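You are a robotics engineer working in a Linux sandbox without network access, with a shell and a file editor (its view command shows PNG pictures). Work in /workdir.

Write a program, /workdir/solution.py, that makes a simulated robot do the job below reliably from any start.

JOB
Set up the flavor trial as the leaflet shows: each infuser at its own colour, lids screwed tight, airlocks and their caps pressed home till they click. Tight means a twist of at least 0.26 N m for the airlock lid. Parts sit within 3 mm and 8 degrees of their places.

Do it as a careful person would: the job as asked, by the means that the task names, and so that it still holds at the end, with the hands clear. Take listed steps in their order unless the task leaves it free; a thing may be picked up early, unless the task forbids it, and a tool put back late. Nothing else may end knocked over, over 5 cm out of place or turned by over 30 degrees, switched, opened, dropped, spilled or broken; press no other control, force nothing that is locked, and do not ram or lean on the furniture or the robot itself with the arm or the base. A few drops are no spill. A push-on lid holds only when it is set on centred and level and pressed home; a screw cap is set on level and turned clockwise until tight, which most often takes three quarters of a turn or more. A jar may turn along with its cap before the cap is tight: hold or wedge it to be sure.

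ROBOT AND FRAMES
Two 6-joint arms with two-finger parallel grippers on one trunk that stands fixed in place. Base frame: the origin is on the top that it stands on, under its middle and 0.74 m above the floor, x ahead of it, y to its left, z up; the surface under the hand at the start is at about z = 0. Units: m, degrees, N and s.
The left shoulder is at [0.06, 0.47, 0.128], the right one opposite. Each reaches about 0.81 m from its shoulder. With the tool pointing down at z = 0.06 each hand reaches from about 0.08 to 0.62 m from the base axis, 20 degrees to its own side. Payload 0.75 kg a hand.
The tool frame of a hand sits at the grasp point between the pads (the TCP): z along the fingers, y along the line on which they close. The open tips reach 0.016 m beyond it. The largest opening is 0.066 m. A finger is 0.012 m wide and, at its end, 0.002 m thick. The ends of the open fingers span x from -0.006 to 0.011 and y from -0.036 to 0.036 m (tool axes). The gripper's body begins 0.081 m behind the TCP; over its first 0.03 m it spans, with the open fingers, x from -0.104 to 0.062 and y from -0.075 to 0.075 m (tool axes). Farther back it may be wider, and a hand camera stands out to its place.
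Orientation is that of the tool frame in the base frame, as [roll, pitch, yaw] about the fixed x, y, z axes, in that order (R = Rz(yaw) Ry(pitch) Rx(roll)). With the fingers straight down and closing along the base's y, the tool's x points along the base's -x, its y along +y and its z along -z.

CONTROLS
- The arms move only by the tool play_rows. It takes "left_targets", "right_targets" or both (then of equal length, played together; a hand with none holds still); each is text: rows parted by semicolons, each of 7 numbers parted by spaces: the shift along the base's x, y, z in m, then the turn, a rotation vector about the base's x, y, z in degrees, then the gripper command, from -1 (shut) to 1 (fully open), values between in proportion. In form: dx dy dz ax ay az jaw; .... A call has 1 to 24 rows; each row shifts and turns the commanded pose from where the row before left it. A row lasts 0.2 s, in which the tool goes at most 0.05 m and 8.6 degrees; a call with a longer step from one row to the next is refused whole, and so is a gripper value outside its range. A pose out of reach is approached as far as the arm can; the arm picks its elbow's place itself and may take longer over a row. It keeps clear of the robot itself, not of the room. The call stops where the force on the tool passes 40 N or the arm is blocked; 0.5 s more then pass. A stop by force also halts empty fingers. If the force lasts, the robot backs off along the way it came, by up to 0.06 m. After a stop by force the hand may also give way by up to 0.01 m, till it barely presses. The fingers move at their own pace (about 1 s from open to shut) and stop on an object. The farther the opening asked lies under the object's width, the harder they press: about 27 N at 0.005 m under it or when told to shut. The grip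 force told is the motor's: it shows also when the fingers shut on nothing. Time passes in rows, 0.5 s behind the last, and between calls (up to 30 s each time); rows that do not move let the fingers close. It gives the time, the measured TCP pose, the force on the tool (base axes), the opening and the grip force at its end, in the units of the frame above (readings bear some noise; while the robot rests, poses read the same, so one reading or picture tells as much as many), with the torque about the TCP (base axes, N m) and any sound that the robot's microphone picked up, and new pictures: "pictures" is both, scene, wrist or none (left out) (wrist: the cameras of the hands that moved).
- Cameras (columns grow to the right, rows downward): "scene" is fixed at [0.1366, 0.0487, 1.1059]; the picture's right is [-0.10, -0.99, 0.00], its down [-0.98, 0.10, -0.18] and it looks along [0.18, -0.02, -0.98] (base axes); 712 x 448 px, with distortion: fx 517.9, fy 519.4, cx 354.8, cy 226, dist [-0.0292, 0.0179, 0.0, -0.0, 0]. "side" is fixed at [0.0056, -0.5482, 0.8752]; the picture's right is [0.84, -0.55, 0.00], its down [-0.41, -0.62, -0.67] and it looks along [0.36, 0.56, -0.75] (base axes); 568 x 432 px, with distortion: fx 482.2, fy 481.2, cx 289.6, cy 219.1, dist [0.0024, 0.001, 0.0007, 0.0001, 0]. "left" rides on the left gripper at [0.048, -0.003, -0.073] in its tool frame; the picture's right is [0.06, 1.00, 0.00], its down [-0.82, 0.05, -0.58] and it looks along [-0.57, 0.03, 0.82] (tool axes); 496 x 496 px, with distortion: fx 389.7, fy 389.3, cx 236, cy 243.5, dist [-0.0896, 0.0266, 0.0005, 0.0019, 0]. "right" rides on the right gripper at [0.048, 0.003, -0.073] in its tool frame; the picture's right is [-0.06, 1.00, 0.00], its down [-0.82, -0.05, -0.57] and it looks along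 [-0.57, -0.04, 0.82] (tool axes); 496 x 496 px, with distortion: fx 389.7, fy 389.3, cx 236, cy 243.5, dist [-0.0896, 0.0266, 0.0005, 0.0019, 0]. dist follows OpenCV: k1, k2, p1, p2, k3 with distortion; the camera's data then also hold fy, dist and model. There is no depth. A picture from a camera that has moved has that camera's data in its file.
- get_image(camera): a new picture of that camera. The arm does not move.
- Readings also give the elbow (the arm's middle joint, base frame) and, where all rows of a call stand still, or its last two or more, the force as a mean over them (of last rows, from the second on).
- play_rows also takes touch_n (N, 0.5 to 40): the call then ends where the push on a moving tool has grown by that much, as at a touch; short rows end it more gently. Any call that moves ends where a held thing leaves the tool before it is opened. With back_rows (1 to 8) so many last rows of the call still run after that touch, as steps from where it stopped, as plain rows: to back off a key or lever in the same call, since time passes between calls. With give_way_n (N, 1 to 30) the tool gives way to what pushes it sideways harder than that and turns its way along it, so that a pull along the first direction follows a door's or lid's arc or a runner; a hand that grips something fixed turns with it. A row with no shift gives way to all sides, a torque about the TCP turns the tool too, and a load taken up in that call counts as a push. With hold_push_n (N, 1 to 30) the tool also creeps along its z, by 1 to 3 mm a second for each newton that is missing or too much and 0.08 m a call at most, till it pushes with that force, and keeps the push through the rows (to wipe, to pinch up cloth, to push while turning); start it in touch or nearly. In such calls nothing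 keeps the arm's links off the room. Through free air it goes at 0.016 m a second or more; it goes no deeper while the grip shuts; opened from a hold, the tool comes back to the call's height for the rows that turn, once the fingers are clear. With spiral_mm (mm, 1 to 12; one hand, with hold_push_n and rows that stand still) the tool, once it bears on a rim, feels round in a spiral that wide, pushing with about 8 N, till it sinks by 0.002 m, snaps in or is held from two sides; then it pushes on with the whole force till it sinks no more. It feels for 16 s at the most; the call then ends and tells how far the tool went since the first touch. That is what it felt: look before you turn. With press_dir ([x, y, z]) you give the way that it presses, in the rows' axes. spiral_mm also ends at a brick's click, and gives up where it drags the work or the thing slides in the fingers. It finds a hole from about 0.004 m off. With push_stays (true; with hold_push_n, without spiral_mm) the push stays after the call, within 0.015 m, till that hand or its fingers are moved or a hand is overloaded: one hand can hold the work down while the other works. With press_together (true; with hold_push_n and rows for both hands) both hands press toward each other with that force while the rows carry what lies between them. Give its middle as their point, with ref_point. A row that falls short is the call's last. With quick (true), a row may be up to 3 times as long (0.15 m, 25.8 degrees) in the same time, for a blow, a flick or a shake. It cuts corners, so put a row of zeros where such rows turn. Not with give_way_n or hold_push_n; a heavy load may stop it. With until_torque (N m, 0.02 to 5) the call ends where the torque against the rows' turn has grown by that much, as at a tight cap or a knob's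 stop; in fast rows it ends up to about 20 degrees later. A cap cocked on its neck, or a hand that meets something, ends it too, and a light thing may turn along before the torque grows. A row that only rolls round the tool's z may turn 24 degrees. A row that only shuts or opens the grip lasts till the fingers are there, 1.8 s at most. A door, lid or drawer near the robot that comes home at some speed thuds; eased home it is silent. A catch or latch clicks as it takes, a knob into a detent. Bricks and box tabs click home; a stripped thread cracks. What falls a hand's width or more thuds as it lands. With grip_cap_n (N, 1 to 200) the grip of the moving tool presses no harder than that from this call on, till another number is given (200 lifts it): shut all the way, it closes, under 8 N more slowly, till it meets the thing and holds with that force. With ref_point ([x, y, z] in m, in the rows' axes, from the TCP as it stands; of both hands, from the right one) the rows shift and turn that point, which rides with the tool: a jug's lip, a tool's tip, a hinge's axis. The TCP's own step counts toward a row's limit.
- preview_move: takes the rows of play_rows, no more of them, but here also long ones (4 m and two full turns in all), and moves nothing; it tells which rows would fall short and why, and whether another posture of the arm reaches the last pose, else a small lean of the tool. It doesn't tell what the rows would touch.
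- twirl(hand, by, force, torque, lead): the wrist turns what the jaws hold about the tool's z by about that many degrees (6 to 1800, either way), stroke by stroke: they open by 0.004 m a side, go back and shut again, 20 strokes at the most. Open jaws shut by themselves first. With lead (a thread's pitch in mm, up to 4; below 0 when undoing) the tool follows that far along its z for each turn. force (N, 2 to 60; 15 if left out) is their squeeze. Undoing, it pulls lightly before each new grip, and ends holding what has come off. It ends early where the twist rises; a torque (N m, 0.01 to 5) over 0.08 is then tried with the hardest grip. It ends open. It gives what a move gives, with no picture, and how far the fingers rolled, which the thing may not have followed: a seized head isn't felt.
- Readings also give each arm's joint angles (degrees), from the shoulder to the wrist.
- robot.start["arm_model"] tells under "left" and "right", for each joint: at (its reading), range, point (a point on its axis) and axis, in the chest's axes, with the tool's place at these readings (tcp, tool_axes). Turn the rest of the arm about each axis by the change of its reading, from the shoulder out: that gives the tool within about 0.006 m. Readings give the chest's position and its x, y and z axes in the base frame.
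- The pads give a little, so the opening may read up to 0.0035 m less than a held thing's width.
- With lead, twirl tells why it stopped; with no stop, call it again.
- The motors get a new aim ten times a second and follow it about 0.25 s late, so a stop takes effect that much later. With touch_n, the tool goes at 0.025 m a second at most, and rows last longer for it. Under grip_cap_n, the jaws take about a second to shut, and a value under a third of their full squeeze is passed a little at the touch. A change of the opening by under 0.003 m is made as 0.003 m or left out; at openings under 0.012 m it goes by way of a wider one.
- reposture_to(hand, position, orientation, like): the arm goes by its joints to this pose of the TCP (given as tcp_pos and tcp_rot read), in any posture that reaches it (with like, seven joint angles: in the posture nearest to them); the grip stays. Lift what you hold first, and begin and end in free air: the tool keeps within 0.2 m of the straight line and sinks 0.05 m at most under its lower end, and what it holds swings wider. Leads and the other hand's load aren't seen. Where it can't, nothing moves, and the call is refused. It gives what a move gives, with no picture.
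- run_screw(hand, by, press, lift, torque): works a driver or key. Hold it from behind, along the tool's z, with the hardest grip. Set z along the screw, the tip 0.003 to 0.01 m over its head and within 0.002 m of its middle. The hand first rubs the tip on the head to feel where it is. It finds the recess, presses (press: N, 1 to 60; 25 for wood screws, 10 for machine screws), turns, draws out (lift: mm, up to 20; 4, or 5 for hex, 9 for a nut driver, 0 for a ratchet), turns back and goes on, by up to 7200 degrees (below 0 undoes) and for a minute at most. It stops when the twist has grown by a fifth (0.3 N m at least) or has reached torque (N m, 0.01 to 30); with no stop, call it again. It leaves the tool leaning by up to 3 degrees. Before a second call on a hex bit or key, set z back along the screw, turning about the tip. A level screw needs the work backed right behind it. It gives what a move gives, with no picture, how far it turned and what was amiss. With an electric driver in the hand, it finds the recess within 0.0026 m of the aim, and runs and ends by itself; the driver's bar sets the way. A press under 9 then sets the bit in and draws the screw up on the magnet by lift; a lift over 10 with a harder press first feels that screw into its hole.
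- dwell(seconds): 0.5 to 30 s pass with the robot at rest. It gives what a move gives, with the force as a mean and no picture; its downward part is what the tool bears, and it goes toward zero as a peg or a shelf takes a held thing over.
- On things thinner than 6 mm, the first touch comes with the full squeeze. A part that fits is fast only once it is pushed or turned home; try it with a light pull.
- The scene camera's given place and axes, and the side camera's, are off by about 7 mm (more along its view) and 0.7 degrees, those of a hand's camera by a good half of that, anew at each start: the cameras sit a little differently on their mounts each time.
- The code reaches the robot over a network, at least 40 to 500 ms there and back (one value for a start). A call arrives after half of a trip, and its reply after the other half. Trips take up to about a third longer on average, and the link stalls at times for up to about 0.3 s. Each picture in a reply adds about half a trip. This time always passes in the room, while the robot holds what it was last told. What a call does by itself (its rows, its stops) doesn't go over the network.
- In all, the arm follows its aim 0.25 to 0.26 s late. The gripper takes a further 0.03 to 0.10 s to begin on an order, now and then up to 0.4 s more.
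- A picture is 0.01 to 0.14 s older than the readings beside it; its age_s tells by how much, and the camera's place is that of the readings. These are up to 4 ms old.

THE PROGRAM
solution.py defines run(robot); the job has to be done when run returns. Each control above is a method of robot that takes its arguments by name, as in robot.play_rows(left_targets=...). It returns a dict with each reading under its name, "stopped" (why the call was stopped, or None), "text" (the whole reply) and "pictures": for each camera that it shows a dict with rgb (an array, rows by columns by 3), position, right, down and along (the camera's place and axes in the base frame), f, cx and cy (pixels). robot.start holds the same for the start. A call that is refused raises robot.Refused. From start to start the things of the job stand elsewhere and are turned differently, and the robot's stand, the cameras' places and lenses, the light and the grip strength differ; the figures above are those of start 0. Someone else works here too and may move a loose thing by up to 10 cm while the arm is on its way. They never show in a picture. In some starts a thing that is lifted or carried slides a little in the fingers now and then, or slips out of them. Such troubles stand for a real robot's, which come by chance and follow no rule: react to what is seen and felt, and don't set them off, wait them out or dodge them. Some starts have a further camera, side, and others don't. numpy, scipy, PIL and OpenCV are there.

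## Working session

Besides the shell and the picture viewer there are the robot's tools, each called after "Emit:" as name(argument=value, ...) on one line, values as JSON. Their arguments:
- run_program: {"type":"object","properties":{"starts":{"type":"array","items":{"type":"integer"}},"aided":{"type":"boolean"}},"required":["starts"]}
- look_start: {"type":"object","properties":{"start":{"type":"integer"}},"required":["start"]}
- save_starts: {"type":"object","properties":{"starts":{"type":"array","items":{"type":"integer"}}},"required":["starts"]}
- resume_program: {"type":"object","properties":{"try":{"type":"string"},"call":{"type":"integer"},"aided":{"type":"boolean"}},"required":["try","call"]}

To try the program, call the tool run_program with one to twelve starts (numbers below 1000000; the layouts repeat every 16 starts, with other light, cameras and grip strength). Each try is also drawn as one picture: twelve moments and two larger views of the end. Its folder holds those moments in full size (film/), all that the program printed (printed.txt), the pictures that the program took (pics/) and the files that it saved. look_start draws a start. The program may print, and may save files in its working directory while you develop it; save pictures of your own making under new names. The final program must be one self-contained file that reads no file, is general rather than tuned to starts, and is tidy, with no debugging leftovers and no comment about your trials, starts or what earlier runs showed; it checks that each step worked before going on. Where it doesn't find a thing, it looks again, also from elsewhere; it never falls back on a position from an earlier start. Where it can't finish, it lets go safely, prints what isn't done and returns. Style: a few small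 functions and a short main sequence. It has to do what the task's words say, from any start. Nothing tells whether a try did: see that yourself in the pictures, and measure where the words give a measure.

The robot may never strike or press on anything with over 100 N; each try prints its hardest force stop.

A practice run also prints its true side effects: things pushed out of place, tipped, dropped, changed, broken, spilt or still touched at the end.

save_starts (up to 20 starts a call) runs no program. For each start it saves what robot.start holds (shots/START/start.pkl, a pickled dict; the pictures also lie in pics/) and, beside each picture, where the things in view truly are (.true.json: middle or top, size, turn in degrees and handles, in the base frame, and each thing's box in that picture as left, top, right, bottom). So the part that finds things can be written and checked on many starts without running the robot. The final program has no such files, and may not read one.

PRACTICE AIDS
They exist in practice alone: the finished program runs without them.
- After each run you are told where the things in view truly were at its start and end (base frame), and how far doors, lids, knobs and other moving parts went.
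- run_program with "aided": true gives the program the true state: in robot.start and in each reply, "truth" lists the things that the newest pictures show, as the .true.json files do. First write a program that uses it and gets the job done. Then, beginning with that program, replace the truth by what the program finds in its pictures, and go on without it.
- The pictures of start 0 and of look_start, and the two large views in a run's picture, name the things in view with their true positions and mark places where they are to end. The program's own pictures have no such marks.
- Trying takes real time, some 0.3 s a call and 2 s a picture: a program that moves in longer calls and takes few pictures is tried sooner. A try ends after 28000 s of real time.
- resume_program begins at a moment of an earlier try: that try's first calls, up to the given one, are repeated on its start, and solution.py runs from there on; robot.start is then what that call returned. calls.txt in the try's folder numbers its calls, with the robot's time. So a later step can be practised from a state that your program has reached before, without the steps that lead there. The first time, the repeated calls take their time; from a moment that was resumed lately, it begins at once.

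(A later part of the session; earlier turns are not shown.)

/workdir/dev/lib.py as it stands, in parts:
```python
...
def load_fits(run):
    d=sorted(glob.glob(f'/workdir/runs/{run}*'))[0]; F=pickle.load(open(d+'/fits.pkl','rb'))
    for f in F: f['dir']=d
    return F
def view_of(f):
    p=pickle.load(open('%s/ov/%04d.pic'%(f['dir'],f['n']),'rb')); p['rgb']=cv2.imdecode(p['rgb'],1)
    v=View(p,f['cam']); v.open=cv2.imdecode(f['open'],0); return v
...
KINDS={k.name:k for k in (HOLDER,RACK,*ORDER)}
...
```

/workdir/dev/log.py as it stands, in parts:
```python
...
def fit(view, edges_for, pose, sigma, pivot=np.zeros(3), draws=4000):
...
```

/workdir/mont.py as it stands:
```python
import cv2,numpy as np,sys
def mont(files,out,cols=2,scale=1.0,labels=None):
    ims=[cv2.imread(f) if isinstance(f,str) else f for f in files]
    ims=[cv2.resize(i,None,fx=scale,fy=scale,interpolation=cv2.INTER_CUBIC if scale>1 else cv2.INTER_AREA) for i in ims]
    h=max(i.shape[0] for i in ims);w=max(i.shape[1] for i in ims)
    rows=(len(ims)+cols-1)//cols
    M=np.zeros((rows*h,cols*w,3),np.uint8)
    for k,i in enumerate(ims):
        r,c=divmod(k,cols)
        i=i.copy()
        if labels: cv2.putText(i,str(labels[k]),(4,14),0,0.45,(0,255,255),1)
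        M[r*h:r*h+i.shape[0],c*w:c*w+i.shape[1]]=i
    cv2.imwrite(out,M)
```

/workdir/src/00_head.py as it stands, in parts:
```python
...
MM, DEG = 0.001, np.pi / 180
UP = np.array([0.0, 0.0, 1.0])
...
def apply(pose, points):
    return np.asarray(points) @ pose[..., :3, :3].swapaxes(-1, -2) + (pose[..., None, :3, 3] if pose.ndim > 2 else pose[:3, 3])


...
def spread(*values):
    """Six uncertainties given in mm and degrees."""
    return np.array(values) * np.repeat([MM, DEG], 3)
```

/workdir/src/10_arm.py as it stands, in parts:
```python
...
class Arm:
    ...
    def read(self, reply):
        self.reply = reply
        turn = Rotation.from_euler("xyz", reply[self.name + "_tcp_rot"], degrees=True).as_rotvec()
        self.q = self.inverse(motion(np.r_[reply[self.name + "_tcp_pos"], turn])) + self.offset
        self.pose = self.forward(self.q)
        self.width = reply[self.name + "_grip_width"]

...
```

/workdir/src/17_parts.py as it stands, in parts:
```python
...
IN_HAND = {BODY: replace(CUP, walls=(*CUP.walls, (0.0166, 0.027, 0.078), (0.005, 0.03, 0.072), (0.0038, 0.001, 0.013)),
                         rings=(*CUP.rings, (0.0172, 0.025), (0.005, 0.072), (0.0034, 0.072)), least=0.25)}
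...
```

```bash
cd /workdir && cat src/35_calib.py src/45_plan.py src/90_main.py; cat dev/log.py
```

```text
# ---------------------------------------------------------------- calibration

# From the holder: ahead, toward the arm's own side, up; then heading and tilt in degrees.
CALIBRATION_VIEWS = [(-0.08, 0.3, 0.22, 50, 0), (-0.03, 0.17, 0.2, 85, 0), (-0.12, 0.1, 0.2, 0, 0), (-0.08, 0.05, 0.17, 50, 15),
                     (-0.02, 0.08, 0.2, 120, -5), (-0.13, 0, 0.17, 10, 10), (-0.2, 0.25, 0.2, 70, 0)]
OFFSET_SPREAD, MOUNT_SPREAD = DEG * np.array([1.2, 0.7, 0.6, 3.0, 1.3, 2.2]), spread(4.5, 4.5, 4.5, 0.35, 0.35, 0.35)


@dataclass
class Sighting:
    """Where the camera of an arm was seen to be: against the holder at joint readings q, or (q None) against the fingers."""
    arm: Arm
    q: np.ndarray
    camera: np.ndarray
    weight: np.ndarray


def sighting(arm, q, view, found, doubt):
    camera = inv(found.pose) @ view.pose
    steps = np.array([twist_of(found.pivot @ camera @ motion(e) @ inv(found.pivot @ camera)) for e in 1e-5 * np.eye(6)]).T / 1e-5
    covariance = inv(steps.T @ found.information @ steps + np.eye(6)) + np.diag(doubt**2)
    return Sighting(arm, q, camera, np.linalg.cholesky(inv(covariance)).T)


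def solve_calibration(arms, mounts, holder, sightings):
    """Sets the offsets and mounts of the arms that explain the sightings best, and gives the holder's pose."""
    def unpack(x):
        for arm, mount, (offset, seat) in zip(arms, mounts, x[3:].reshape(2, 2, 6)):
            arm.offset, arm.mount = offset * OFFSET_SPREAD, mount @ motion(seat * MOUNT_SPREAD)
        return holder @ shift(0.015 * x[0], 0.015 * x[1]) @ spin(2 * DEG * x[2])

    def misfit(x):
        to_holder, rows = inv(unpack(x)), [x]
        for s in sightings:
            camera = s.arm.mount if s.q is None else to_holder @ s.arm.forward(s.q + s.arm.offset) @ s.arm.mount
            error = s.weight @ twist_of(inv(s.camera) @ camera)
            rows.append(error / (1 + error @ error / 25)**0.3)
        return np.concatenate(rows)

    return unpack(least_squares(misfit, np.zeros(27), max_nfev=20).x)


def calibrate(bench):
    """Shows each hand's camera its own fingers and the holder from many sides, to learn where the hand truly is."""
    arms, mounts, guess, sightings = bench.arms, [arm.mount for arm in bench.arms], bench.holder.pose, []

    def learn(arm, q, view, found, doubt):
        if found.match > 0.35 and found.seen > 0.3:
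            sightings.append(sighting(arm, q, view, found, doubt))
            bench.holder.pose = solve_calibration(arms, mounts, guess, sightings)
            for each in arms:
                each.read(each.reply)
                each.aim = each.q

    for arm in arms:
        for k, (x, y, z, heading, tilt) in enumerate(CALIBRATION_VIEWS):
            bench.travel(arm, shift(guess[0, 3] + x, guess[1, 3] - arm.sign * y, z) @ leaning(arm.sign * heading * DEG, tilt * DEG))
            view = arm.view()
            if k == 0:
                bare = View(view.picture, arm.mount)
                learn(arm, None, bare, fit(bare, finger_edges, np.eye(4), MOUNT_SPREAD, arm.mount[:3, 3]), spread(0.3, 0.3, 0.5, 0.2, 0.2, 0.2))
                view = arm.view(view.picture)
            sigma = spread(7, 7, 5, 2.5, 2.5, 2.5) if sum(s.arm is arm for s in sightings) < 3 else spread(5, 5, 4, 1.2, 1.2, 1.2)
            found = fit(view, HOLDER.edges, bench.holder.pose, sigma, (inv(bench.holder.pose) @ arm.pose @ shift(z=-0.15))[:3, 3])
            learn(arm, arm.q - arm.offset, view, found, spread(0.7, 0.7, 0.7, 0.12, 0.12, 0.12))
        if sum(s.arm is arm for s in sightings) < 4:
            raise Mishap(f"the {arm.name} hand's camera does not find the holder")
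    bench.camera_error = shift(*(bench.holder.pose - guess)[:2, 3])


# ---------------------------------------------------------------- choosing how to take and put

STANDOFF = 0.055
TURNS = DEG * np.arange(0, 360, 10)
# How far the hand may lean from a part's axis (degrees), and what that costs.
STANDING_TILTS = {0: 0, -12: 0.2, 12: 0.4, -24: 1, 24: 1.5, -36: 3, 36: 3.5, 46: 6}
LYING_TILTS = {-42: 0, -55: 1, -70: 3, 55: 4, 70: 6, -90: 6, 90: 7, -110: 8, 110: 8, -130: 9, 130: 9}
DETOUR, HOPELESS = 7.0, 80.0
PEEKS = MM * np.array(list(product(range(-130, 60, 10), range(0, 80, 10), (18, 30, 42))))


@dataclass
class Move:
    cost: float
    part: Thing
    slot: int
    arm: Arm = None
    take: np.ndarray = None    # the tool's pose at the part
    opening: float = WIDEST
    direct: bool = False       # whether it goes straight to its slot, without a stop on the table


def grasp_of(kind, tilt, hold):
    """The tool's pose in the frame of a part that it holds."""
    return shift(z=hold) @ leaning(0, tilt * DEG) @ shift(-PAD, 0, -kind.depth)


def opening_for(kind, gap=0.008):
    return min(2 * (kind.radius + gap), WIDEST)


def peek_pose(kind, grasp):
    """A near pose of the tool, in the frame of the part when home, from which its camera sees past the part to its place, or None."""
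    def pixels(points):
        p = apply(inv(usual @ CAMERA), points)
        return 50 + 83 * p[..., :2] / p[..., 2:]

    usual = grasp_of(kind, 6 * round(np.arctan2(grasp[0, 2], -grasp[2, 2]) / DEG / 6), kind.hold)
    sight = np.ones((100, 100), np.uint8)
    for shape in (kind.outline(), *apply(usual, finger_outlines(2 * kind.radius))):
        cv2.fillConvexPoly(sight, cv2.convexHull(pixels(shape).astype(np.int32)), 0)
    seen = sample(sight, pixels(ring(GOES_ON.get(kind, JAR).radius, 0)[::2, :3] - PEEKS[:, None])).mean(1)
    best = np.argmin(norm(PEEKS) - 0.2 * seen)
    return shift(*PEEKS[best]) @ shift(z=kind.entry - kind.seat) @ grasp if seen[best] > 0.3 else None


def work_cost(bench, arm, poses, opening, solids, bound=np.inf, load=None):
    """What it costs to be at each of these poses, at the last one with a load: strain of the arm and want of room."""
    cost = max(arm.strain(pose) for pose in poses)
    if cost >= bound:
        return np.inf
    balls = [arm.balls(pose, opening) for pose in poses[:-1]] + [arm.balls(poses[-1], opening, load)]
    lowest = min(points[:, 2].min() for points, _ in balls)
    return cost + excess(-min(bench.room(each, solids, -0.009) for each in balls), -0.012, 0.004) + excess(-lowest, 0, 0.002)


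def best_turn(bench, arm, poses_at, opening, solids, turns=TURNS, load=None):
    """The cheapest turn about a part's axis, and its cost. Staying as the hand is now has a small advantage."""
    best = np.inf, None
    for turn in turns:
        poses = poses_at(turn)
        change = min(angle_between(poses[0], arm.pose) / (8 * DEG), 1) * 0.8 + 0.2 * abs(arm.inverse(poses[0])[5]) / np.pi
        cost = change + work_cost(bench, arm, poses, opening, solids, best[0] - change, load)
        best = (cost, turn) if cost < best[0] else best
    return best


def plan(bench, part, slot, direct=False):
    """The best way to take a part that is meant for a slot, or (slot None) for a better place on the table."""
    kind, moves = part.kind, [Move(HOPELESS, part, slot)]
    around_part, around_place = bench.solids([part, *bench.stack(part.slot)]), bench.solids([part, *bench.stack(slot)])
    standing, upside_down = part.pose[2, 2] > 0.9, part.pose[2, 2] < -0.9
    holds = [kind.hold] * (not upside_down) + [kind.height / 2] * (not standing and not direct)
    for hold, (tilt, awkward), arm in product(holds, (STANDING_TILTS if standing else LYING_TILTS).items(), bench.arms):
        grasp, takes, awkward = grasp_of(kind, tilt, hold), [], awkward + 8 * (hold != kind.hold)
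        if awkward > min(move.cost for move in moves):
            continue
        for opening, cramped in {opening_for(kind, 0.0045): 1.5, opening_for(kind): 0}.items():
            cost, turn = best_turn(bench, arm, lambda t: [part.pose @ spin(t) @ grasp @ shift(z=-z) for z in (0, STANDOFF / 2, STANDOFF)], opening, around_part)
            takes.append((cost + cramped + awkward, opening, turn))
        cost, opening, turn = min(takes)
        if cost < np.inf:
            take = part.pose @ spin(turn) @ grasp
            if slot is not None and hold == kind.hold:
                moves.append(Move(cost + plan_put(bench, arm, kind, grasp, slot, around_place)[0], part, slot, arm, take, opening, True))
            if not direct and part.stops < 8 and not (standing and kind is THERMOMETER):
                moves.append(Move(cost - 0.7 * awkward + DETOUR + part.stops, part, slot, arm, take, opening))
    return min(moves, key=lambda move: move.cost)


def plan_put(bench, arm, kind, grasp, slot, solids):
    """The cost of bringing a held part to its slot, and the best turn about its axis for that (None if there is no way)."""
    tool, peek = shift(z=kind.release - kind.seat) @ grasp, peek_pose(kind, grasp)
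    if peek is None:
        return np.inf, None
    poses = np.array([tool, tool @ shift(z=-STANDOFF), peek])
    place, load = bench.place(kind, slot), apply(inv(grasp), kind.outline())
    return best_turn(bench, arm, lambda t: place @ spin(t) @ poses, opening_for(kind), solids, load=load)


def plan_stop(bench, arm):
    """Where and how to put the held part down so that it is easy to take on to the holder: the part's pose."""
    part, kind, solids = arm.held, arm.held.kind, bench.solids()
    spots = np.array([(x, y, 0.02) for x in np.arange(0.1, 0.52, 0.02) for y in np.arange(-0.24, 0.25, 0.02)])
    rooms = np.array([min(bench.room((p[None], np.zeros(1)), solids, -1), 0.075) - 0.1 * abs(p[1]) for p in spots])
    options = []
    for _ in range(4):
        at = spots[rooms.argmax()]
        rooms[norm(spots - at) < 0.06] = -1
        for tilt, heading in [(0, 0)] * (0 in kind.tilts) + [(90, heading) for heading in TURNS[::3]]:
            rest = resting(kind, shift(*at[:2]) @ spin(heading), tilt)
            cost, turn = best_turn(bench, arm, lambda t: [rest @ spin(t) @ arm.grasp @ shift(z=-z) for z in (0, STANDOFF)],
                                   opening_for(kind), solids, TURNS[::18] if tilt else TURNS)
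            if cost < min([40, *(option[0] for option in options)]):
                onward = plan(bench.foresee(kind), Thing(kind, part.look, rest), WELL if kind is THERMOMETER else 1, direct=True)
                options.append((cost + min(onward.cost, 40) + 5 * (tilt > min(kind.tilts)), rest @ spin(turn)))
    if not options:
        raise Mishap(f"there is no room to put the {kind.name} down")
    return min(options, key=lambda option: option[0])[1]


def next_move(bench, kind):
    """Pairs the loose parts of a kind with their slots, and gives the easiest of these moves."""
    loose = sorted((part for part in bench.parts if part.kind is kind and part.slot is None), key=lambda part: part.middle()[1, 3])
    free = [slot for slot in ([WELL] if kind is THERMOMETER else range(WELL)) if all(part.kind is not kind for part in bench.stack(slot))]
    slots = [bench.tags.index(part.look) for part in loose] if kind is INFUSER else sorted(free, key=lambda slot: bench.place(kind, slot)[1, 3])
    return min((plan(bench, part, slot) for part, slot in zip(loose, slots)), key=lambda move: move.cost - (move.slot == 1))


# ---------------------------------------------------------------- the job

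def prepare(bench):
    """Learns where the things and the hands are."""
    bench.survey()
    calibrate(bench)
    bench.rack.pose = None
    bench.survey()


def locate(bench, part):
    """Has a closer look at a part where the fixed camera leaves a doubt."""
    if part.kind is THERMOMETER:
        bench.find_thermometer()
    elif part.pose is not None and (part.kind is BODY or part.likeness < 0.55):
        bench.inspect(part, part.pose)
    if part.pose is None:
        bench.search(part)


def clear_away(bench, part):
    """Moves a part aside if it would be hard to get at once the stacks have grown beside it."""
    if part.pose is None:
        bench.search(part)
    later = plan(bench.foresee(part.kind), part, 1).cost
    if later > 12 and later > (move := plan(bench, part, None)).cost + 1:
        carry(bench, move)


def advance(bench, kind):
    """Does the next thing that is left to do for the parts of a kind."""
    parts = [part for part in bench.parts if part.kind is kind and not part.done]
    for part in parts:
        if part.slot is not None:
            return carry(bench, plan(bench, part, part.slot)) if askew(part.pose) else FASTENINGS[kind](bench, part)
        if part.pose is None:
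            locate(bench, part)
    if parts:
        carry(bench, next_move(bench, kind))


def free_hands(bench):
    """Puts down what the hands hold after a mishap, and draws them back."""
    for arm in bench.arms:
        part = arm.held
        if part and part.slot is None and holding(arm):
            put_in(bench, arm, WELL) if part.kind is THERMOMETER else set_down(bench, arm)
        elif part:
            if part.slot is None:
                part.pose = None
            let_go(arm)
        elif not arm.parked:
            arm.relax()
            arm.play(arm.line(arm.pose @ shift(z=-0.03)))


def persist(step, bench, *details):
    """Does a step, again and again till it works. Gives up when too much has gone wrong."""
    for attempt in range(8):
        try:
            if attempt:
                free_hands(bench)
                bench.check_holder()
            return step(bench, *details)
        except (Mishap, bench.robot.Refused) as mishap:
            print("Trying again:", mishap)
    raise Mishap("too much went wrong")


def run(robot):
    bench = Bench(robot)
    try:
        persist(prepare, bench)
        for part in bench.parts[::-1]:
            persist(locate, bench, part)
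        for part in bench.parts:
            if part.kind in (LID, BODY, BELL, CAP):
                persist(clear_away, bench, part)
        for kind in ORDER:
            while not all(part.done for part in bench.parts if part.kind is kind):
                persist(advance, bench, kind)
        print("The flavor trial is set up.")
    except Mishap:
        with suppress(Mishap, robot.Refused):
            free_hands(bench)
        print("Not done:", ", ".join(part.kind.name for part in bench.parts if not part.done))
    for arm in bench.arms:
        bench.park(arm)


# ======================= dev layer (never in the final program)
import pickle as _pk, os as _os, time as _time, traceback as _tb, json as _json, sys as _sys
np.set_printoptions(suppress=True, precision=1, linewidth=220)
class _D: n = 0; truth = []; fits = []; ov = {}; robot = None; t = 0; bench = None; log = None
_CFG = _json.load(open('/workdir/dev/cfg.json'))
def say(*a):
    if _D.log is None: _D.log = open('dev.txt', 'w')
    print('[%d]' % _D.n, *a, file=_D.log, flush=True)
class Recorder:
    def __init__(s, robot): s._r = robot; s.start = robot.start; s.Refused = robot.Refused
    def __getattr__(s, name):
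        f = getattr(s._r, name)
        def g(**kw):
            o = f(**kw); _D.n += 1; _D.t = o.get('t', _D.t)
            if o.get('truth'): _D.truth = o['truth']
            for p in (o.get('pictures') or {}).values(): p['n'] = _D.n
            h = [l for l in o['text'].splitlines() if l.startswith('heard')]
            if h: say('   HEARD', h)
            u = [l for l in o['text'].splitlines() if not re.match(r'(t|.*joints allow.*|left_.*|right_.*|chest.*|heard.*|stopped.*|truth.*):', l)]
            if u and name == 'play_rows' and not o.get('stopped') and u != getattr(_D, 'u', None): say('   TEXT', str(u)[:250]); _D.u = u
            if o.get('stopped'): say('   STOPPED', o['stopped'][:150])
            if _D.bench is not None and name != 'get_image':
                nm = 'left' if 'left_targets' in kw or kw.get('hand') == 'left' else 'right'; P = np.array(o[nm + '_tcp_pos']); fr = _sys._getframe(1); ch = []
                while fr and len(ch) < 4: ch.append(fr.f_code.co_name); fr = fr.f_back; ch = [c for c in ch if c not in ('play', '_play2', 'go', '_go2', 'g')]
                T = sorted((t for t in _D.truth if norm(np.array(t['centre'][:2]) - P[:2]) < .05), key=lambda t: -t['centre'][2])[:3]
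                if not hasattr(_D, 'cl'): _D.cl = open('calls.log', 'w')
                print(_D.n, nm[0], '<'.join(ch[:2]), (P * 1000).round(1), 'F', np.array(o[nm + '_ft_force']), 'w %.1f' % (o[nm + '_grip_width'] * 1000), *['%s%s/%s/%.0f' % (t['name'].split()[-1][:3], [round(v * 1000) for v in t['centre']], t['tilt'], t['yaw']) for t in T], file=_D.cl, flush=True)
            return o
        return g
def _true(name, at):
    T = [t for t in _D.truth if name.split()[-1] in t['name'] and ('holder' in name) == ('holder' in t['name'])]
    return min(T, key=lambda t: norm(np.array(t['centre']) - at), default=None)
_fit = fit
def fit(view, edges_for, pose, sigma, pivot=np.zeros(3), draws=4000):
    f = _fit(view, edges_for, pose, sigma, pivot, draws); kind = getattr(edges_for, '__self__', None); n = view.picture.get('n', 0); who = _sys._getframe(1).f_code.co_name
    if who in ('refit', 'see_in_stack', '<genexpr>', 'fit_tipped', 'within'): who = _sys._getframe(2).f_code.co_name
    if who == '<listcomp>' or (who == 'inspect' and sigma[1] > .005): who = '<genexpr>'
    if n not in _D.ov: _D.ov = {n: view.rgb[..., ::-1].copy()}; _os.makedirs('ov', exist_ok=True); _pk.dump(dict(view.picture, rgb=cv2.imencode('.png', view.rgb)[1]), open('ov/%04d.pic' % n, 'wb'))
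    uv, _, seen = view.lay(edges_for((inv(f.pose) @ view.pose)[:3, 3]), f.pose); im = _D.ov[n]
    for p, s in zip(uv, seen):
        if abs(p).max() < 5000: cv2.circle(im, (int(round(p[0])), int(round(p[1]))), 1, ((0, 255, 0) if f.match > getattr(kind, 'least', .3) else (0, 0, 255)) if s else (128, 128, 128), -1)
    cv2.imwrite('ov/%04d.jpg' % n, im[::-1, ::-1] if im.shape[0] == im.shape[1] else im)
    txt = ''; t = None
    if kind is not None:
        c = apply(f.pose, [0, 0, kind.height / 2]); t = _true(kind.name, c)
        txt = 'moved %s' % ((c - apply(pose, [0, 0, kind.height / 2])) * 1000) + (' tilt %.1f' % (np.arccos(min(f.pose[2, 2], 1)) / DEG))
        if t and norm(c - t['centre']) < .05: txt += ' | err %s tilt %s' % ((c - t['centre']) * 1000, t['tilt'])
    _D.fits.append(dict(n=n, who=who, kind=getattr(kind, 'name', None), cam=view.pose, open=cv2.imencode('.png', view.open)[1], prior=pose, sigma=sigma, pivot=pivot, pose=f.pose, match=f.match, truth=t))
    if who != '<genexpr>' or f.match > .45: say('  fit', who, getattr(kind, 'name', 'fingers').split()[-1], '%.2f/%.2f' % (f.match, f.seen), txt)
    return f
def _wrap(name, before=None, after=None):
    f = globals()[name]
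    def g(*a, **k):
        if before: say(name, before(*a, **k))
        r = f(*a, **k)
        if after: say(name, '->', after(r, *a, **k))
        return r
    globals()[name] = g
    for k in FASTENINGS:
        if FASTENINGS[k] is f: FASTENINGS[k] = g
def _mv(m):
    if m.arm is None: return 'none'
    g = untwisted(inv(m.part.pose) @ m.take)
    return '%s %s slot %s tilt %.0f head %.0f open %.0f cost %.1f turn %s at %s' % (m.part.kind.name, m.arm.name, m.slot, np.arctan2(g[0, 2], -g[2, 2]) / DEG, bearing(-m.take[:3, 0]) / DEG, m.opening * 1000, m.cost, m.direct, m.part.middle()[:3, 3] * 1000)
def _T(at):
    L = _true('lid', at); J = _true('jar', at - [0, 0, .05]); H = _true('holder', at)
    if not (L and J and H): return ''
    return '| lid %s/%s rel %.0f jar %.0f holder %s %.0f' % ([round(v * 1000) for v in L['centre']], L['tilt'], (L['yaw'] - J['yaw']) % 360, J['yaw'], [round(v * 1000) for v in H['centre'][:2]], H['yaw'])
def _st(a): r = a.reply; return 'F %s Mz %.2f w %.1f g %.0f' % (np.array(r[a.name + '_ft_force']), r[a.name + '_moment'][2], a.width * 1000, r[a.name + '_gripper_force'])
_wrap('pick_up', lambda b, m: _mv(m), lambda r, b, m: _mv(r) + ' ' + _st(r.arm) + ' grasp off %s' % ((inv(r.arm.grasp) @ shift(z=r.part.kind.hold))[:3, 3] * 1000))
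_wrap('reach_in', None, lambda r, a, p: '%s %s' % ((inv(p) @ a.pose)[:3, 3] * 1000, _st(a)))
_wrap('lower', None, lambda r, a, s, k: '%s %s' % (r, ' '.join(_D.trace[-12:])))
_wrap('twist', None, lambda r, a, c, an, l=np.zeros(3): '%.2f lean %.1f q6 %.0f off %s z %.1f %s %s' % (r, norm(l) / DEG, a.sign * a.q[5] / DEG, (a.pose - c)[:2, 3] * 1000, a.pose[2, 3] * 1000, _st(a), _T(c[:3, 3])))
for _n in ('screw_down', 'press_home'): _wrap(_n, lambda b, p: '%s slot %s' % (p.kind.name, p.slot))
_wrap('spot', None, lambda r, v, t, *a: '%s %.2f %s%s' % (t.kind.name, r[0], r[1][:2, 3] * 1000, ' fallen' if a and a[0] else ''))
_wrap('set_down', lambda b, a: a.held.kind.name)
_play = Arm.play; _D.trace = []
def _play2(s, path, **kw):
    r = _play(s, path, **kw); who = _sys._getframe(1).f_code.co_name; up = 2 + (_sys._getframe(2).f_code.co_name == '_go2'); who2 = _sys._getframe(up).f_code.co_name if who == 'go' else who
    e = (s.pose - s.forward(path[-1]))[:3, 3] * 1000
    if r == 'fell short': say('   FELL SHORT', who2, e)
    if who2 == 'line_up': _D.trace = []
    if who2 == 'settle' and _sys._getframe(up + 2).f_code.co_name == 'lower': _D.trace.append('s(%.1f,%.1f,%.1f)' % tuple(e))
    if who2 == 'lower':
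        _D.trace.append('%.0f(%.1f,%.1f,%.1f|%.0f)' % (_sys._getframe(up).f_locals['height'] * 1000, *e, s.reply[s.name + '_ft_force'][2]))
    if who2 == 'press_home': L = _sys._getframe(up if who == 'go' else 1).f_locals; say('   press', L.get('force'), (s.pose - L['pose'] @ L['grasp'])[:3, 3] * 1000, _st(s))
    return r
Arm.play = _play2
def _dump(bench):
    rs = bench.robot; bench.robot = None
    for a in bench.arms: a.robot = None
    keep = [a.reply for a in bench.arms]
    for a in bench.arms: a.reply = {k: v for k, v in a.reply.items() if k != 'pictures'}
    st = dict(arms=[dict(vars(a)) for a in bench.arms], bench={k: v for k, v in vars(bench).items() if k not in ('arms', 'parts', 'holder', 'rack', 'thermometer', 'tried')},
              things=[{k: v for k, v in vars(t).items() if k != 'kind'} for t in [bench.holder, bench.rack, *bench.parts]])
    st['bench']['clutter'] = bench.clutter.astype(np.float16)
    st['bench']['bare'] = (dict(bench.bare.picture, rgb=cv2.imencode('.png', bench.bare.rgb)[1]), bench.bare.pose, cv2.imencode('.png', bench.bare.open)[1])
    _os.makedirs('st', exist_ok=True); _pk.dump(st, open('st/%d.pkl' % _D.n, 'wb'))
    bench.robot = rs
    for a, r in zip(bench.arms, keep): a.robot = rs; a.reply = r
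def _step(f):
    def g(bench, *a):
        if f.__name__ == 'advance':
            _dump(bench); say('=== advance', a[0].name, 't %.0f' % _D.t)
            if a[0].name == _CFG.get('stop_at'): raise KeyboardInterrupt
        elif f.__name__ in ('locate', 'clear_away') and getattr(_D, 'resumed', 0) and _sys._getframe(1).f_code.co_name == 'persist': return
        elif f.__name__ == 'free_hands': say('=== recover')
        try: f(bench, *a)
        except (Mishap, bench.robot.Refused) as m:
            if _sys._getframe(1).f_code.co_name == 'persist':
                say('!!! MISHAP', m); _D.mishaps = getattr(_D, 'mishaps', 0) + 1
                if _D.mishaps >= _CFG.get('mishaps', 3): raise KeyboardInterrupt
            raise
    return g
_prepare = prepare
def prepare(bench):
    _D.bench = bench
    if bench.robot.start.get('t', 0) < 1 : return _prepare(bench)
    _D.resumed = 1
    run_dir, _D.n = _CFG['resume']; st = _pk.load(open('/workdir/runs/%s/st/%d.pkl' % (run_dir, _D.n), 'rb'))
    for a, d in zip(bench.arms, st['arms']): vars(a).update(d, robot=bench.robot)
    vars(bench).update(st['bench'], robot=bench.robot); bench.clutter = bench.clutter.astype(np.float32)
    p, c, o = bench.bare; bench.bare = View(dict(p, rgb=cv2.imdecode(p['rgb'], 1)), c); bench.bare.open = cv2.imdecode(o, 0)
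    for t, d in zip([bench.holder, bench.rack, *bench.parts], st['things']): vars(t).update(d)
advance, locate, clear_away, free_hands, prepare = map(_step, (advance, locate, clear_away, free_hands, prepare))
_init = Arm.__init__
def _init2(s, robot, name):
    if robot.start.get('t', 0) >= 1 or 'arm_model' not in robot.start:
        class R: start = _pk.load(open('/workdir/shots/0/start.pkl', 'rb'))
        _init(s, R, name); s.robot = robot
    else: _init(s, robot, name)
Arm.__init__ = _init2
_run = run
def run(robot):
    t0 = _time.time()
    try: _run(Recorder(robot))
    except KeyboardInterrupt: pass
    except Exception: say(_tb.format_exc()); print(_tb.format_exc()[-900:])
    finally:
        _pk.dump(_D.fits, open('fits.pkl', 'wb')); say('END t %.0f real %.0f cpu %.0f mem %.0f' % (_D.t, _time.time() - t0, _time.process_time(), __import__('resource').getrusage(0).ru_maxrss / 1e3))
```

```bash
cd /workdir && cat ff.sh dl.sh cl.sh; cat dev/sub.py; ls runs | tail -15; awk -F'[][]' '$2>=135 && $2<=200' runs/055_start199/dev.txt | cut -c1-230 | head -70
```

```text
#!/bin/bash
# ff.sh RUN START from to [width] : the log without routine lines
./dl.sh $1 $2 $3 $4 ${5:-150} | grep -v "fit refine\|fit accept\|check_holder\|spot -> holder\|<genexpr>\|=== recover\|=== advance"
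#!/bin/bash
awk -v a=$3 -v b=$4 '{n=substr($1,2)+0} n>=a && n<=b' runs/$1_start$2/dev.txt | cut -c1-${5:-200}
#!/bin/bash
# cl.sh RUN START from to
awk -v a=$3 -v b=$4 '$1>=a && $1<=b' runs/$1_start$2/calls.log | cut -c1-${5:-175}
def sub(p,*pairs):
    p='/workdir/'+p; s=open(p).read()
    for a,b in zip(pairs[::2],pairs[1::2]):
        assert s.count(a)==1,(p,a,s.count(a)); s=s.replace(a,b)
    open(p,'w').write(s)
def between(p,a,b,new):
    p='/workdir/'+p; s=open(p).read(); i=s.index(a); j=s.index(b,i+1) if b else len(s); open(p,'w').write(s[:i]+new+s[j:])
054_start185
054_start187
054_start188
055_start192
055_start193
055_start194
055_start195
055_start196
055_start197
055_start198
055_start199
055_start200
055_start201
055_start202
055_start203
[135]   fit examine jar 0.56/1.00 moved [6.3 1.5 0.8] tilt 0.2 | err [ 3.3 -1.5  0.6] tilt 0
[140]   fit examine jar 0.55/1.00 moved [ 0.1 -0.  -0.3] tilt 0.3 | err [ 3.4 -1.5  0.2] tilt 0
[141] reach_in -> [0.2 0.4 0.8] F [ 0.2 -1.3  3.1] Mz 0.04 w 65.8 g 0
[142] pick_up -> jar left slot 0 tilt 0 head 40 open 66 cost 1.1 turn True at [230.4 417.5  48.2] F [-0.3  2.5  3.6] Mz -0.02 w 52.4 g 19 grasp off [2.6 0.  3.7]
[145]   fit see_held jar 0.44/0.81 moved [-0.7 -0.3 -0.5] tilt 1.4 | err [-0.6 -2.4  1. ] tilt 0
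[145]   fit see_place holder 0.72/0.20 moved [ 0.5 -0.1  1.4] tilt 0.0 | err [-0.6 -3.1  1.4] tilt 0
[155] lower -> None s(1.5,-1.2,0.4) s(-0.6,-0.5,-1.2) s(0.7,-0.4,2.6) s(0.7,-0.6,2.1) 36(-0.2,0.2,0.6|2) 32(-0.3,-0.1,0.6|2) 28(-0.3,-0.4,1.3|5) 25(-1.7,-1.3,4.2|8) 21(-3.6,-2.3,6.0|12)
[156]   fit see_held jar 0.51/0.79 moved [1.5 1.1 1.4] tilt 5.0 | err [ 0.8 -2.1  1. ] tilt 5
[158]   fit see_held jar 0.38/0.78 moved [-3.2 -2.5  0.4] tilt 1.8 | err [-4.3 -6.7  0.1] tilt 5
[167] lower -> None s(0.7,1.2,2.1) s(0.2,-2.7,0.2) s(-0.3,-0.4,-1.2) 36(-0.0,-0.8,-1.0|2) 32(-0.8,-0.2,-0.7|5) 28(-0.8,-1.0,2.2|8) 25(-5.4,-4.5,3.5|10) 21(-6.7,-5.7,6.1|13)
[168]   fit see_held jar 0.32/0.81 moved [ 3.7  3.1 -0.7] tilt 1.8 | err [-2.2 -4.5 -1.9] tilt 15
[170]   fit see_held jar 0.30/0.78 moved [-2.9 -2.6  2.1] tilt 7.5 | err [ -8.3 -10.6   0.8] tilt 16
[175] lower -> None s(0.3,-0.1,0.1) 36(0.3,-0.8,-0.2|1) 32(0.6,-1.2,1.4|7) 28(-1.0,-2.5,4.3|11)
[176]   fit see_held jar 0.27/0.83 moved [ 1.3  2.5 -2.2] tilt 0.1 | err [-7.6 -7.9 -3.2] tilt 26
[176]   fit see_held jar 0.48/0.78 moved [9.6 7.9 1.2] tilt 26.0 | err [ 0.7 -2.5  0.1] tilt 26
[178]   fit see_held jar 0.31/0.75 moved [-0.8 -0.7 -0.1] tilt 1.0 | err [ -9.9 -11.3  -1. ] tilt 26
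[187] lower -> None s(1.9,0.4,1.2) s(0.7,-1.1,3.3) s(1.2,-0.4,1.9) s(-1.0,1.0,-0.9) 36(-0.0,-0.3,-0.2|2) 32(-0.3,-0.5,0.9|6) 28(-2.7,-3.3,2.9|10) 25(-4.2,-4.5,5.8|11)
[188]   fit see_held jar 0.35/0.77 moved [ 1.4  0.3 -2.5] tilt 1.8 | err [ -9.1 -11.7  -4.6] tilt 32
[190]   fit see_held jar 0.26/0.73 moved [-2.1 -2.4 -1.4] tilt 6.0 | err [-13.  -14.2  -4. ] tilt 32
[190]   fit see_held jar 0.42/0.79 moved [7.5 5.4 0.4] tilt 24.4 | err [-3.4 -6.4 -2.1] tilt 32
[197] lower -> None s(0.5,0.3,0.7) 36(-0.4,-0.4,0.8|3) 32(-0.6,-0.4,1.6|2) 28(-0.9,-0.5,1.9|5) 25(-2.5,-2.5,3.8|6) 21(-5.4,-5.5,5.2|8)
[198]   fit see_held jar 0.45/0.81 moved [-0.1 -1.1 -0.3] tilt 2.4 | err [-4.9 -8.1 -0.3] tilt 13
[200]   fit see_held jar 0.51/0.81 moved [-1.  -1.9  0.6] tilt 0.6 | err [-4.7 -8.2  0. ] tilt 11
```

```bash
cd /workdir && cat dev/lib.py
```

```text
import glob,pickle,json,sys
exec(''.join(open(f).read() for f in sorted(glob.glob('/workdir/src/*.py'))))
np.set_printoptions(suppress=True, precision=1, linewidth=220)
def load_fits(run):
    d=sorted(glob.glob(f'/workdir/runs/{run}*'))[0]; F=pickle.load(open(d+'/fits.pkl','rb'))
    for f in F: f['dir']=d
    return F
def view_of(f):
    p=pickle.load(open('%s/ov/%04d.pic'%(f['dir'],f['n']),'rb')); p['rgb']=cv2.imdecode(p['rgb'],1)
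    v=View(p,f['cam']); v.open=cv2.imdecode(f['open'],0); return v
def draw(v,edges_for,pose,col=(0,255,0),im=None):
    im=v.rgb[...,::-1].copy() if im is None else im
    uv,_,seen=v.lay(edges_for((inv(pose)@v.pose)[:3,3]),pose)
    for p,s in zip(uv,seen):
        if abs(p).max()<5000: cv2.circle(im,(int(round(p[0])),int(round(p[1]))),1,col if s else (128,128,128),-1)
    return im
class _R: pass
def bench_at(run, call):
    d=sorted(glob.glob(f'/workdir/runs/{run}*'))[0]; st=pickle.load(open(f'{d}/st/{call}.pkl','rb'))
    r=_R(); r.start=pickle.load(open('/workdir/shots/0/start.pkl','rb')); b=Bench(r)
    for a,x in zip(b.arms,st['arms']): vars(a).update(x,robot=r)
    vars(b).update(st['bench'],robot=r); b.clutter=b.clutter.astype(np.float32)
    for t,x in zip([b.holder,b.rack,*b.parts],st['things']): vars(t).update(x)
    return b
def pic_of(run,n):
    d=sorted(glob.glob(f'/workdir/runs/{run}*'))[0]; p=pickle.load(open('%s/ov/%04d.pic'%(d,n),'rb')); p['rgb']=cv2.imdecode(p['rgb'],1); return p
def load_drops(run='039'):
    D=[]
    for f in sorted(glob.glob(f'/workdir/runs/{run}_start*/drops.pkl')):
        for d in pickle.load(open(f,'rb')): d['s']=int(f.split('start')[1].split('/')[0]); D.append(d)
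    return D
def kept(p):
    v=View(dict(p,rgb=cv2.imdecode(p['rgb'],1)),p['cam']); v.open=cv2.imdecode(p['open'],0); return v
KINDS={k.name:k for k in (HOLDER,RACK,*ORDER)}
sys.path.insert(0,'/workdir')
from mont import mont
def crop(im,c,r): c=np.array(c).astype(int)+400; return cv2.copyMakeBorder(im,400,400,400,400,0)[c[1]-r:c[1]+r,c[0]-r:c[0]+r].copy()
```

```bash
cd /workdir && cat > dev/t70.py <<'EOF'
exec(open('/workdir/dev/lib.py').read())
import collections
tot=collections.Counter()
for d in sorted(glob.glob(f'/workdir/runs/{sys.argv[1]}_start*')):
    F=load_fits(d.split('/')[-1]); last=None
    for f in F:
        if f['who']!='see_held' or f['n']==last: continue
        last=f['n']; kind=KINDS[f['kind']]; sh=IN_HAND.get(kind,kind); tot[kind.name]+=1
        if f['match']<sh.least or f['match']>.62: continue
        v=view_of(f); w=fit(v,sh.edges,f['prior'],spread(6,.7,6,.7,9,.01),f['pivot'])
        if w.match>f['match']+.04:
            t=f['truth']; e=lambda p:('tilt %4.1f err %s'%(np.arccos(min(p[2,2],1))/DEG,(apply(p,UP*kind.height/2)-t['centre'])*1000 if t else ''))
            print(d[-3:],f['n'],kind.name[-6:],'%.2f %s -> %.2f %s | %s'%(f['match'],e(f['pose']),w.match,e(w.pose),t and t['tilt']),flush=True)
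print(tot)
EOF
(timeout 550 python3 dev/t70.py 055 > /tmp/a55.txt 2>&1 &) ; timeout 550 python3 dev/t70.py 052 > /tmp/a52.txt 2>&1; sleep 20; cat /tmp/a55.txt /tmp/a52.txt | cut -c1-150
```

```text
194 820 k bell 0.61 tilt  0.2 err [ 1.2 -0.9 -1. ] -> 0.68 tilt  5.1 err [ 1.9 -0.9 -6. ] | 0
196 838 k bell 0.53 tilt  0.4 err [-0.2  3.   1.2] -> 0.75 tilt 10.6 err [ 1.2  6.8 -1.2] | 0
199 168 jar 0.32 tilt  1.8 err [-2.2 -4.5 -1.9] -> 0.50 tilt 14.7 err [ 0.1 -2.9  0.9] | 15
199 170 jar 0.30 tilt  7.5 err [ -8.3 -10.6   0.8] -> 0.48 tilt 15.4 err [ 0.5 -3.1  0.9] | 16
199 178 jar 0.31 tilt  1.0 err [ -9.9 -11.3  -1. ] -> 0.47 tilt 25.7 err [ 0.7 -2.3 -0. ] | 26
199 188 jar 0.35 tilt  1.8 err [ -9.1 -11.7  -4.6] -> 0.42 tilt 24.1 err [-3.2 -6.6 -1.7] | 32
199 198 jar 0.45 tilt  2.4 err [-4.9 -8.1 -0.3] -> 0.69 tilt 12.8 err [ 0.7 -2.   0. ] | 13
199 200 jar 0.51 tilt  0.6 err [-4.7 -8.2  0. ] -> 0.61 tilt 11.1 err [ 1.3 -2.1 -0.3] | 11
199 212 jar 0.44 tilt  4.5 err [-5.2 -8.6 -0.9] -> 0.67 tilt 16.2 err [ 1.2 -2.4 -1.5] | 16
199 266 jar 0.48 tilt  3.3 err [-10.8 -11.2  -6.9] -> 0.53 tilt  1.4 err [ -9.   -8.7 -16.7] | 25
199 269 jar 0.35 tilt  0.7 err [-10.2  -9.5  -4.3] -> 0.49 tilt 21.7 err [0.9 0.  1.4] | 22
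Counter({'jar': 126, 'airlock body': 99, 'airlock cap': 98, 'lid': 77, 'airlock bell': 67, 'infuser': 66, 'thermometer': 48})
164 221 jar 0.50 tilt  0.3 err [ 1.2  1.3 -0.2] -> 0.55 tilt  1.2 err [ 0.6  1.3 -4.9] | 0
170 246 jar 0.34 tilt  1.3 err [ 6.3 -4.4 -0.5] -> 0.43 tilt  8.2 err [4.8 0.9 1.1] | 8
171 859 ck cap 0.51 tilt  2.8 err [ 151.7 -204.1  171.4] -> 0.78 tilt 17.8 err [ 151.2 -203.5  170.4] | 0
171 861 ck cap 0.48 tilt  3.3 err [ 151.1 -205.6  178.8] -> 0.65 tilt 13.8 err [ 150.1 -204.6  178.8] | 0
Counter({'infuser': 559, 'airlock cap': 120, 'airlock body': 117, 'jar': 116, 'lid': 84, 'airlock bell': 66, 'thermometer': 24})
```

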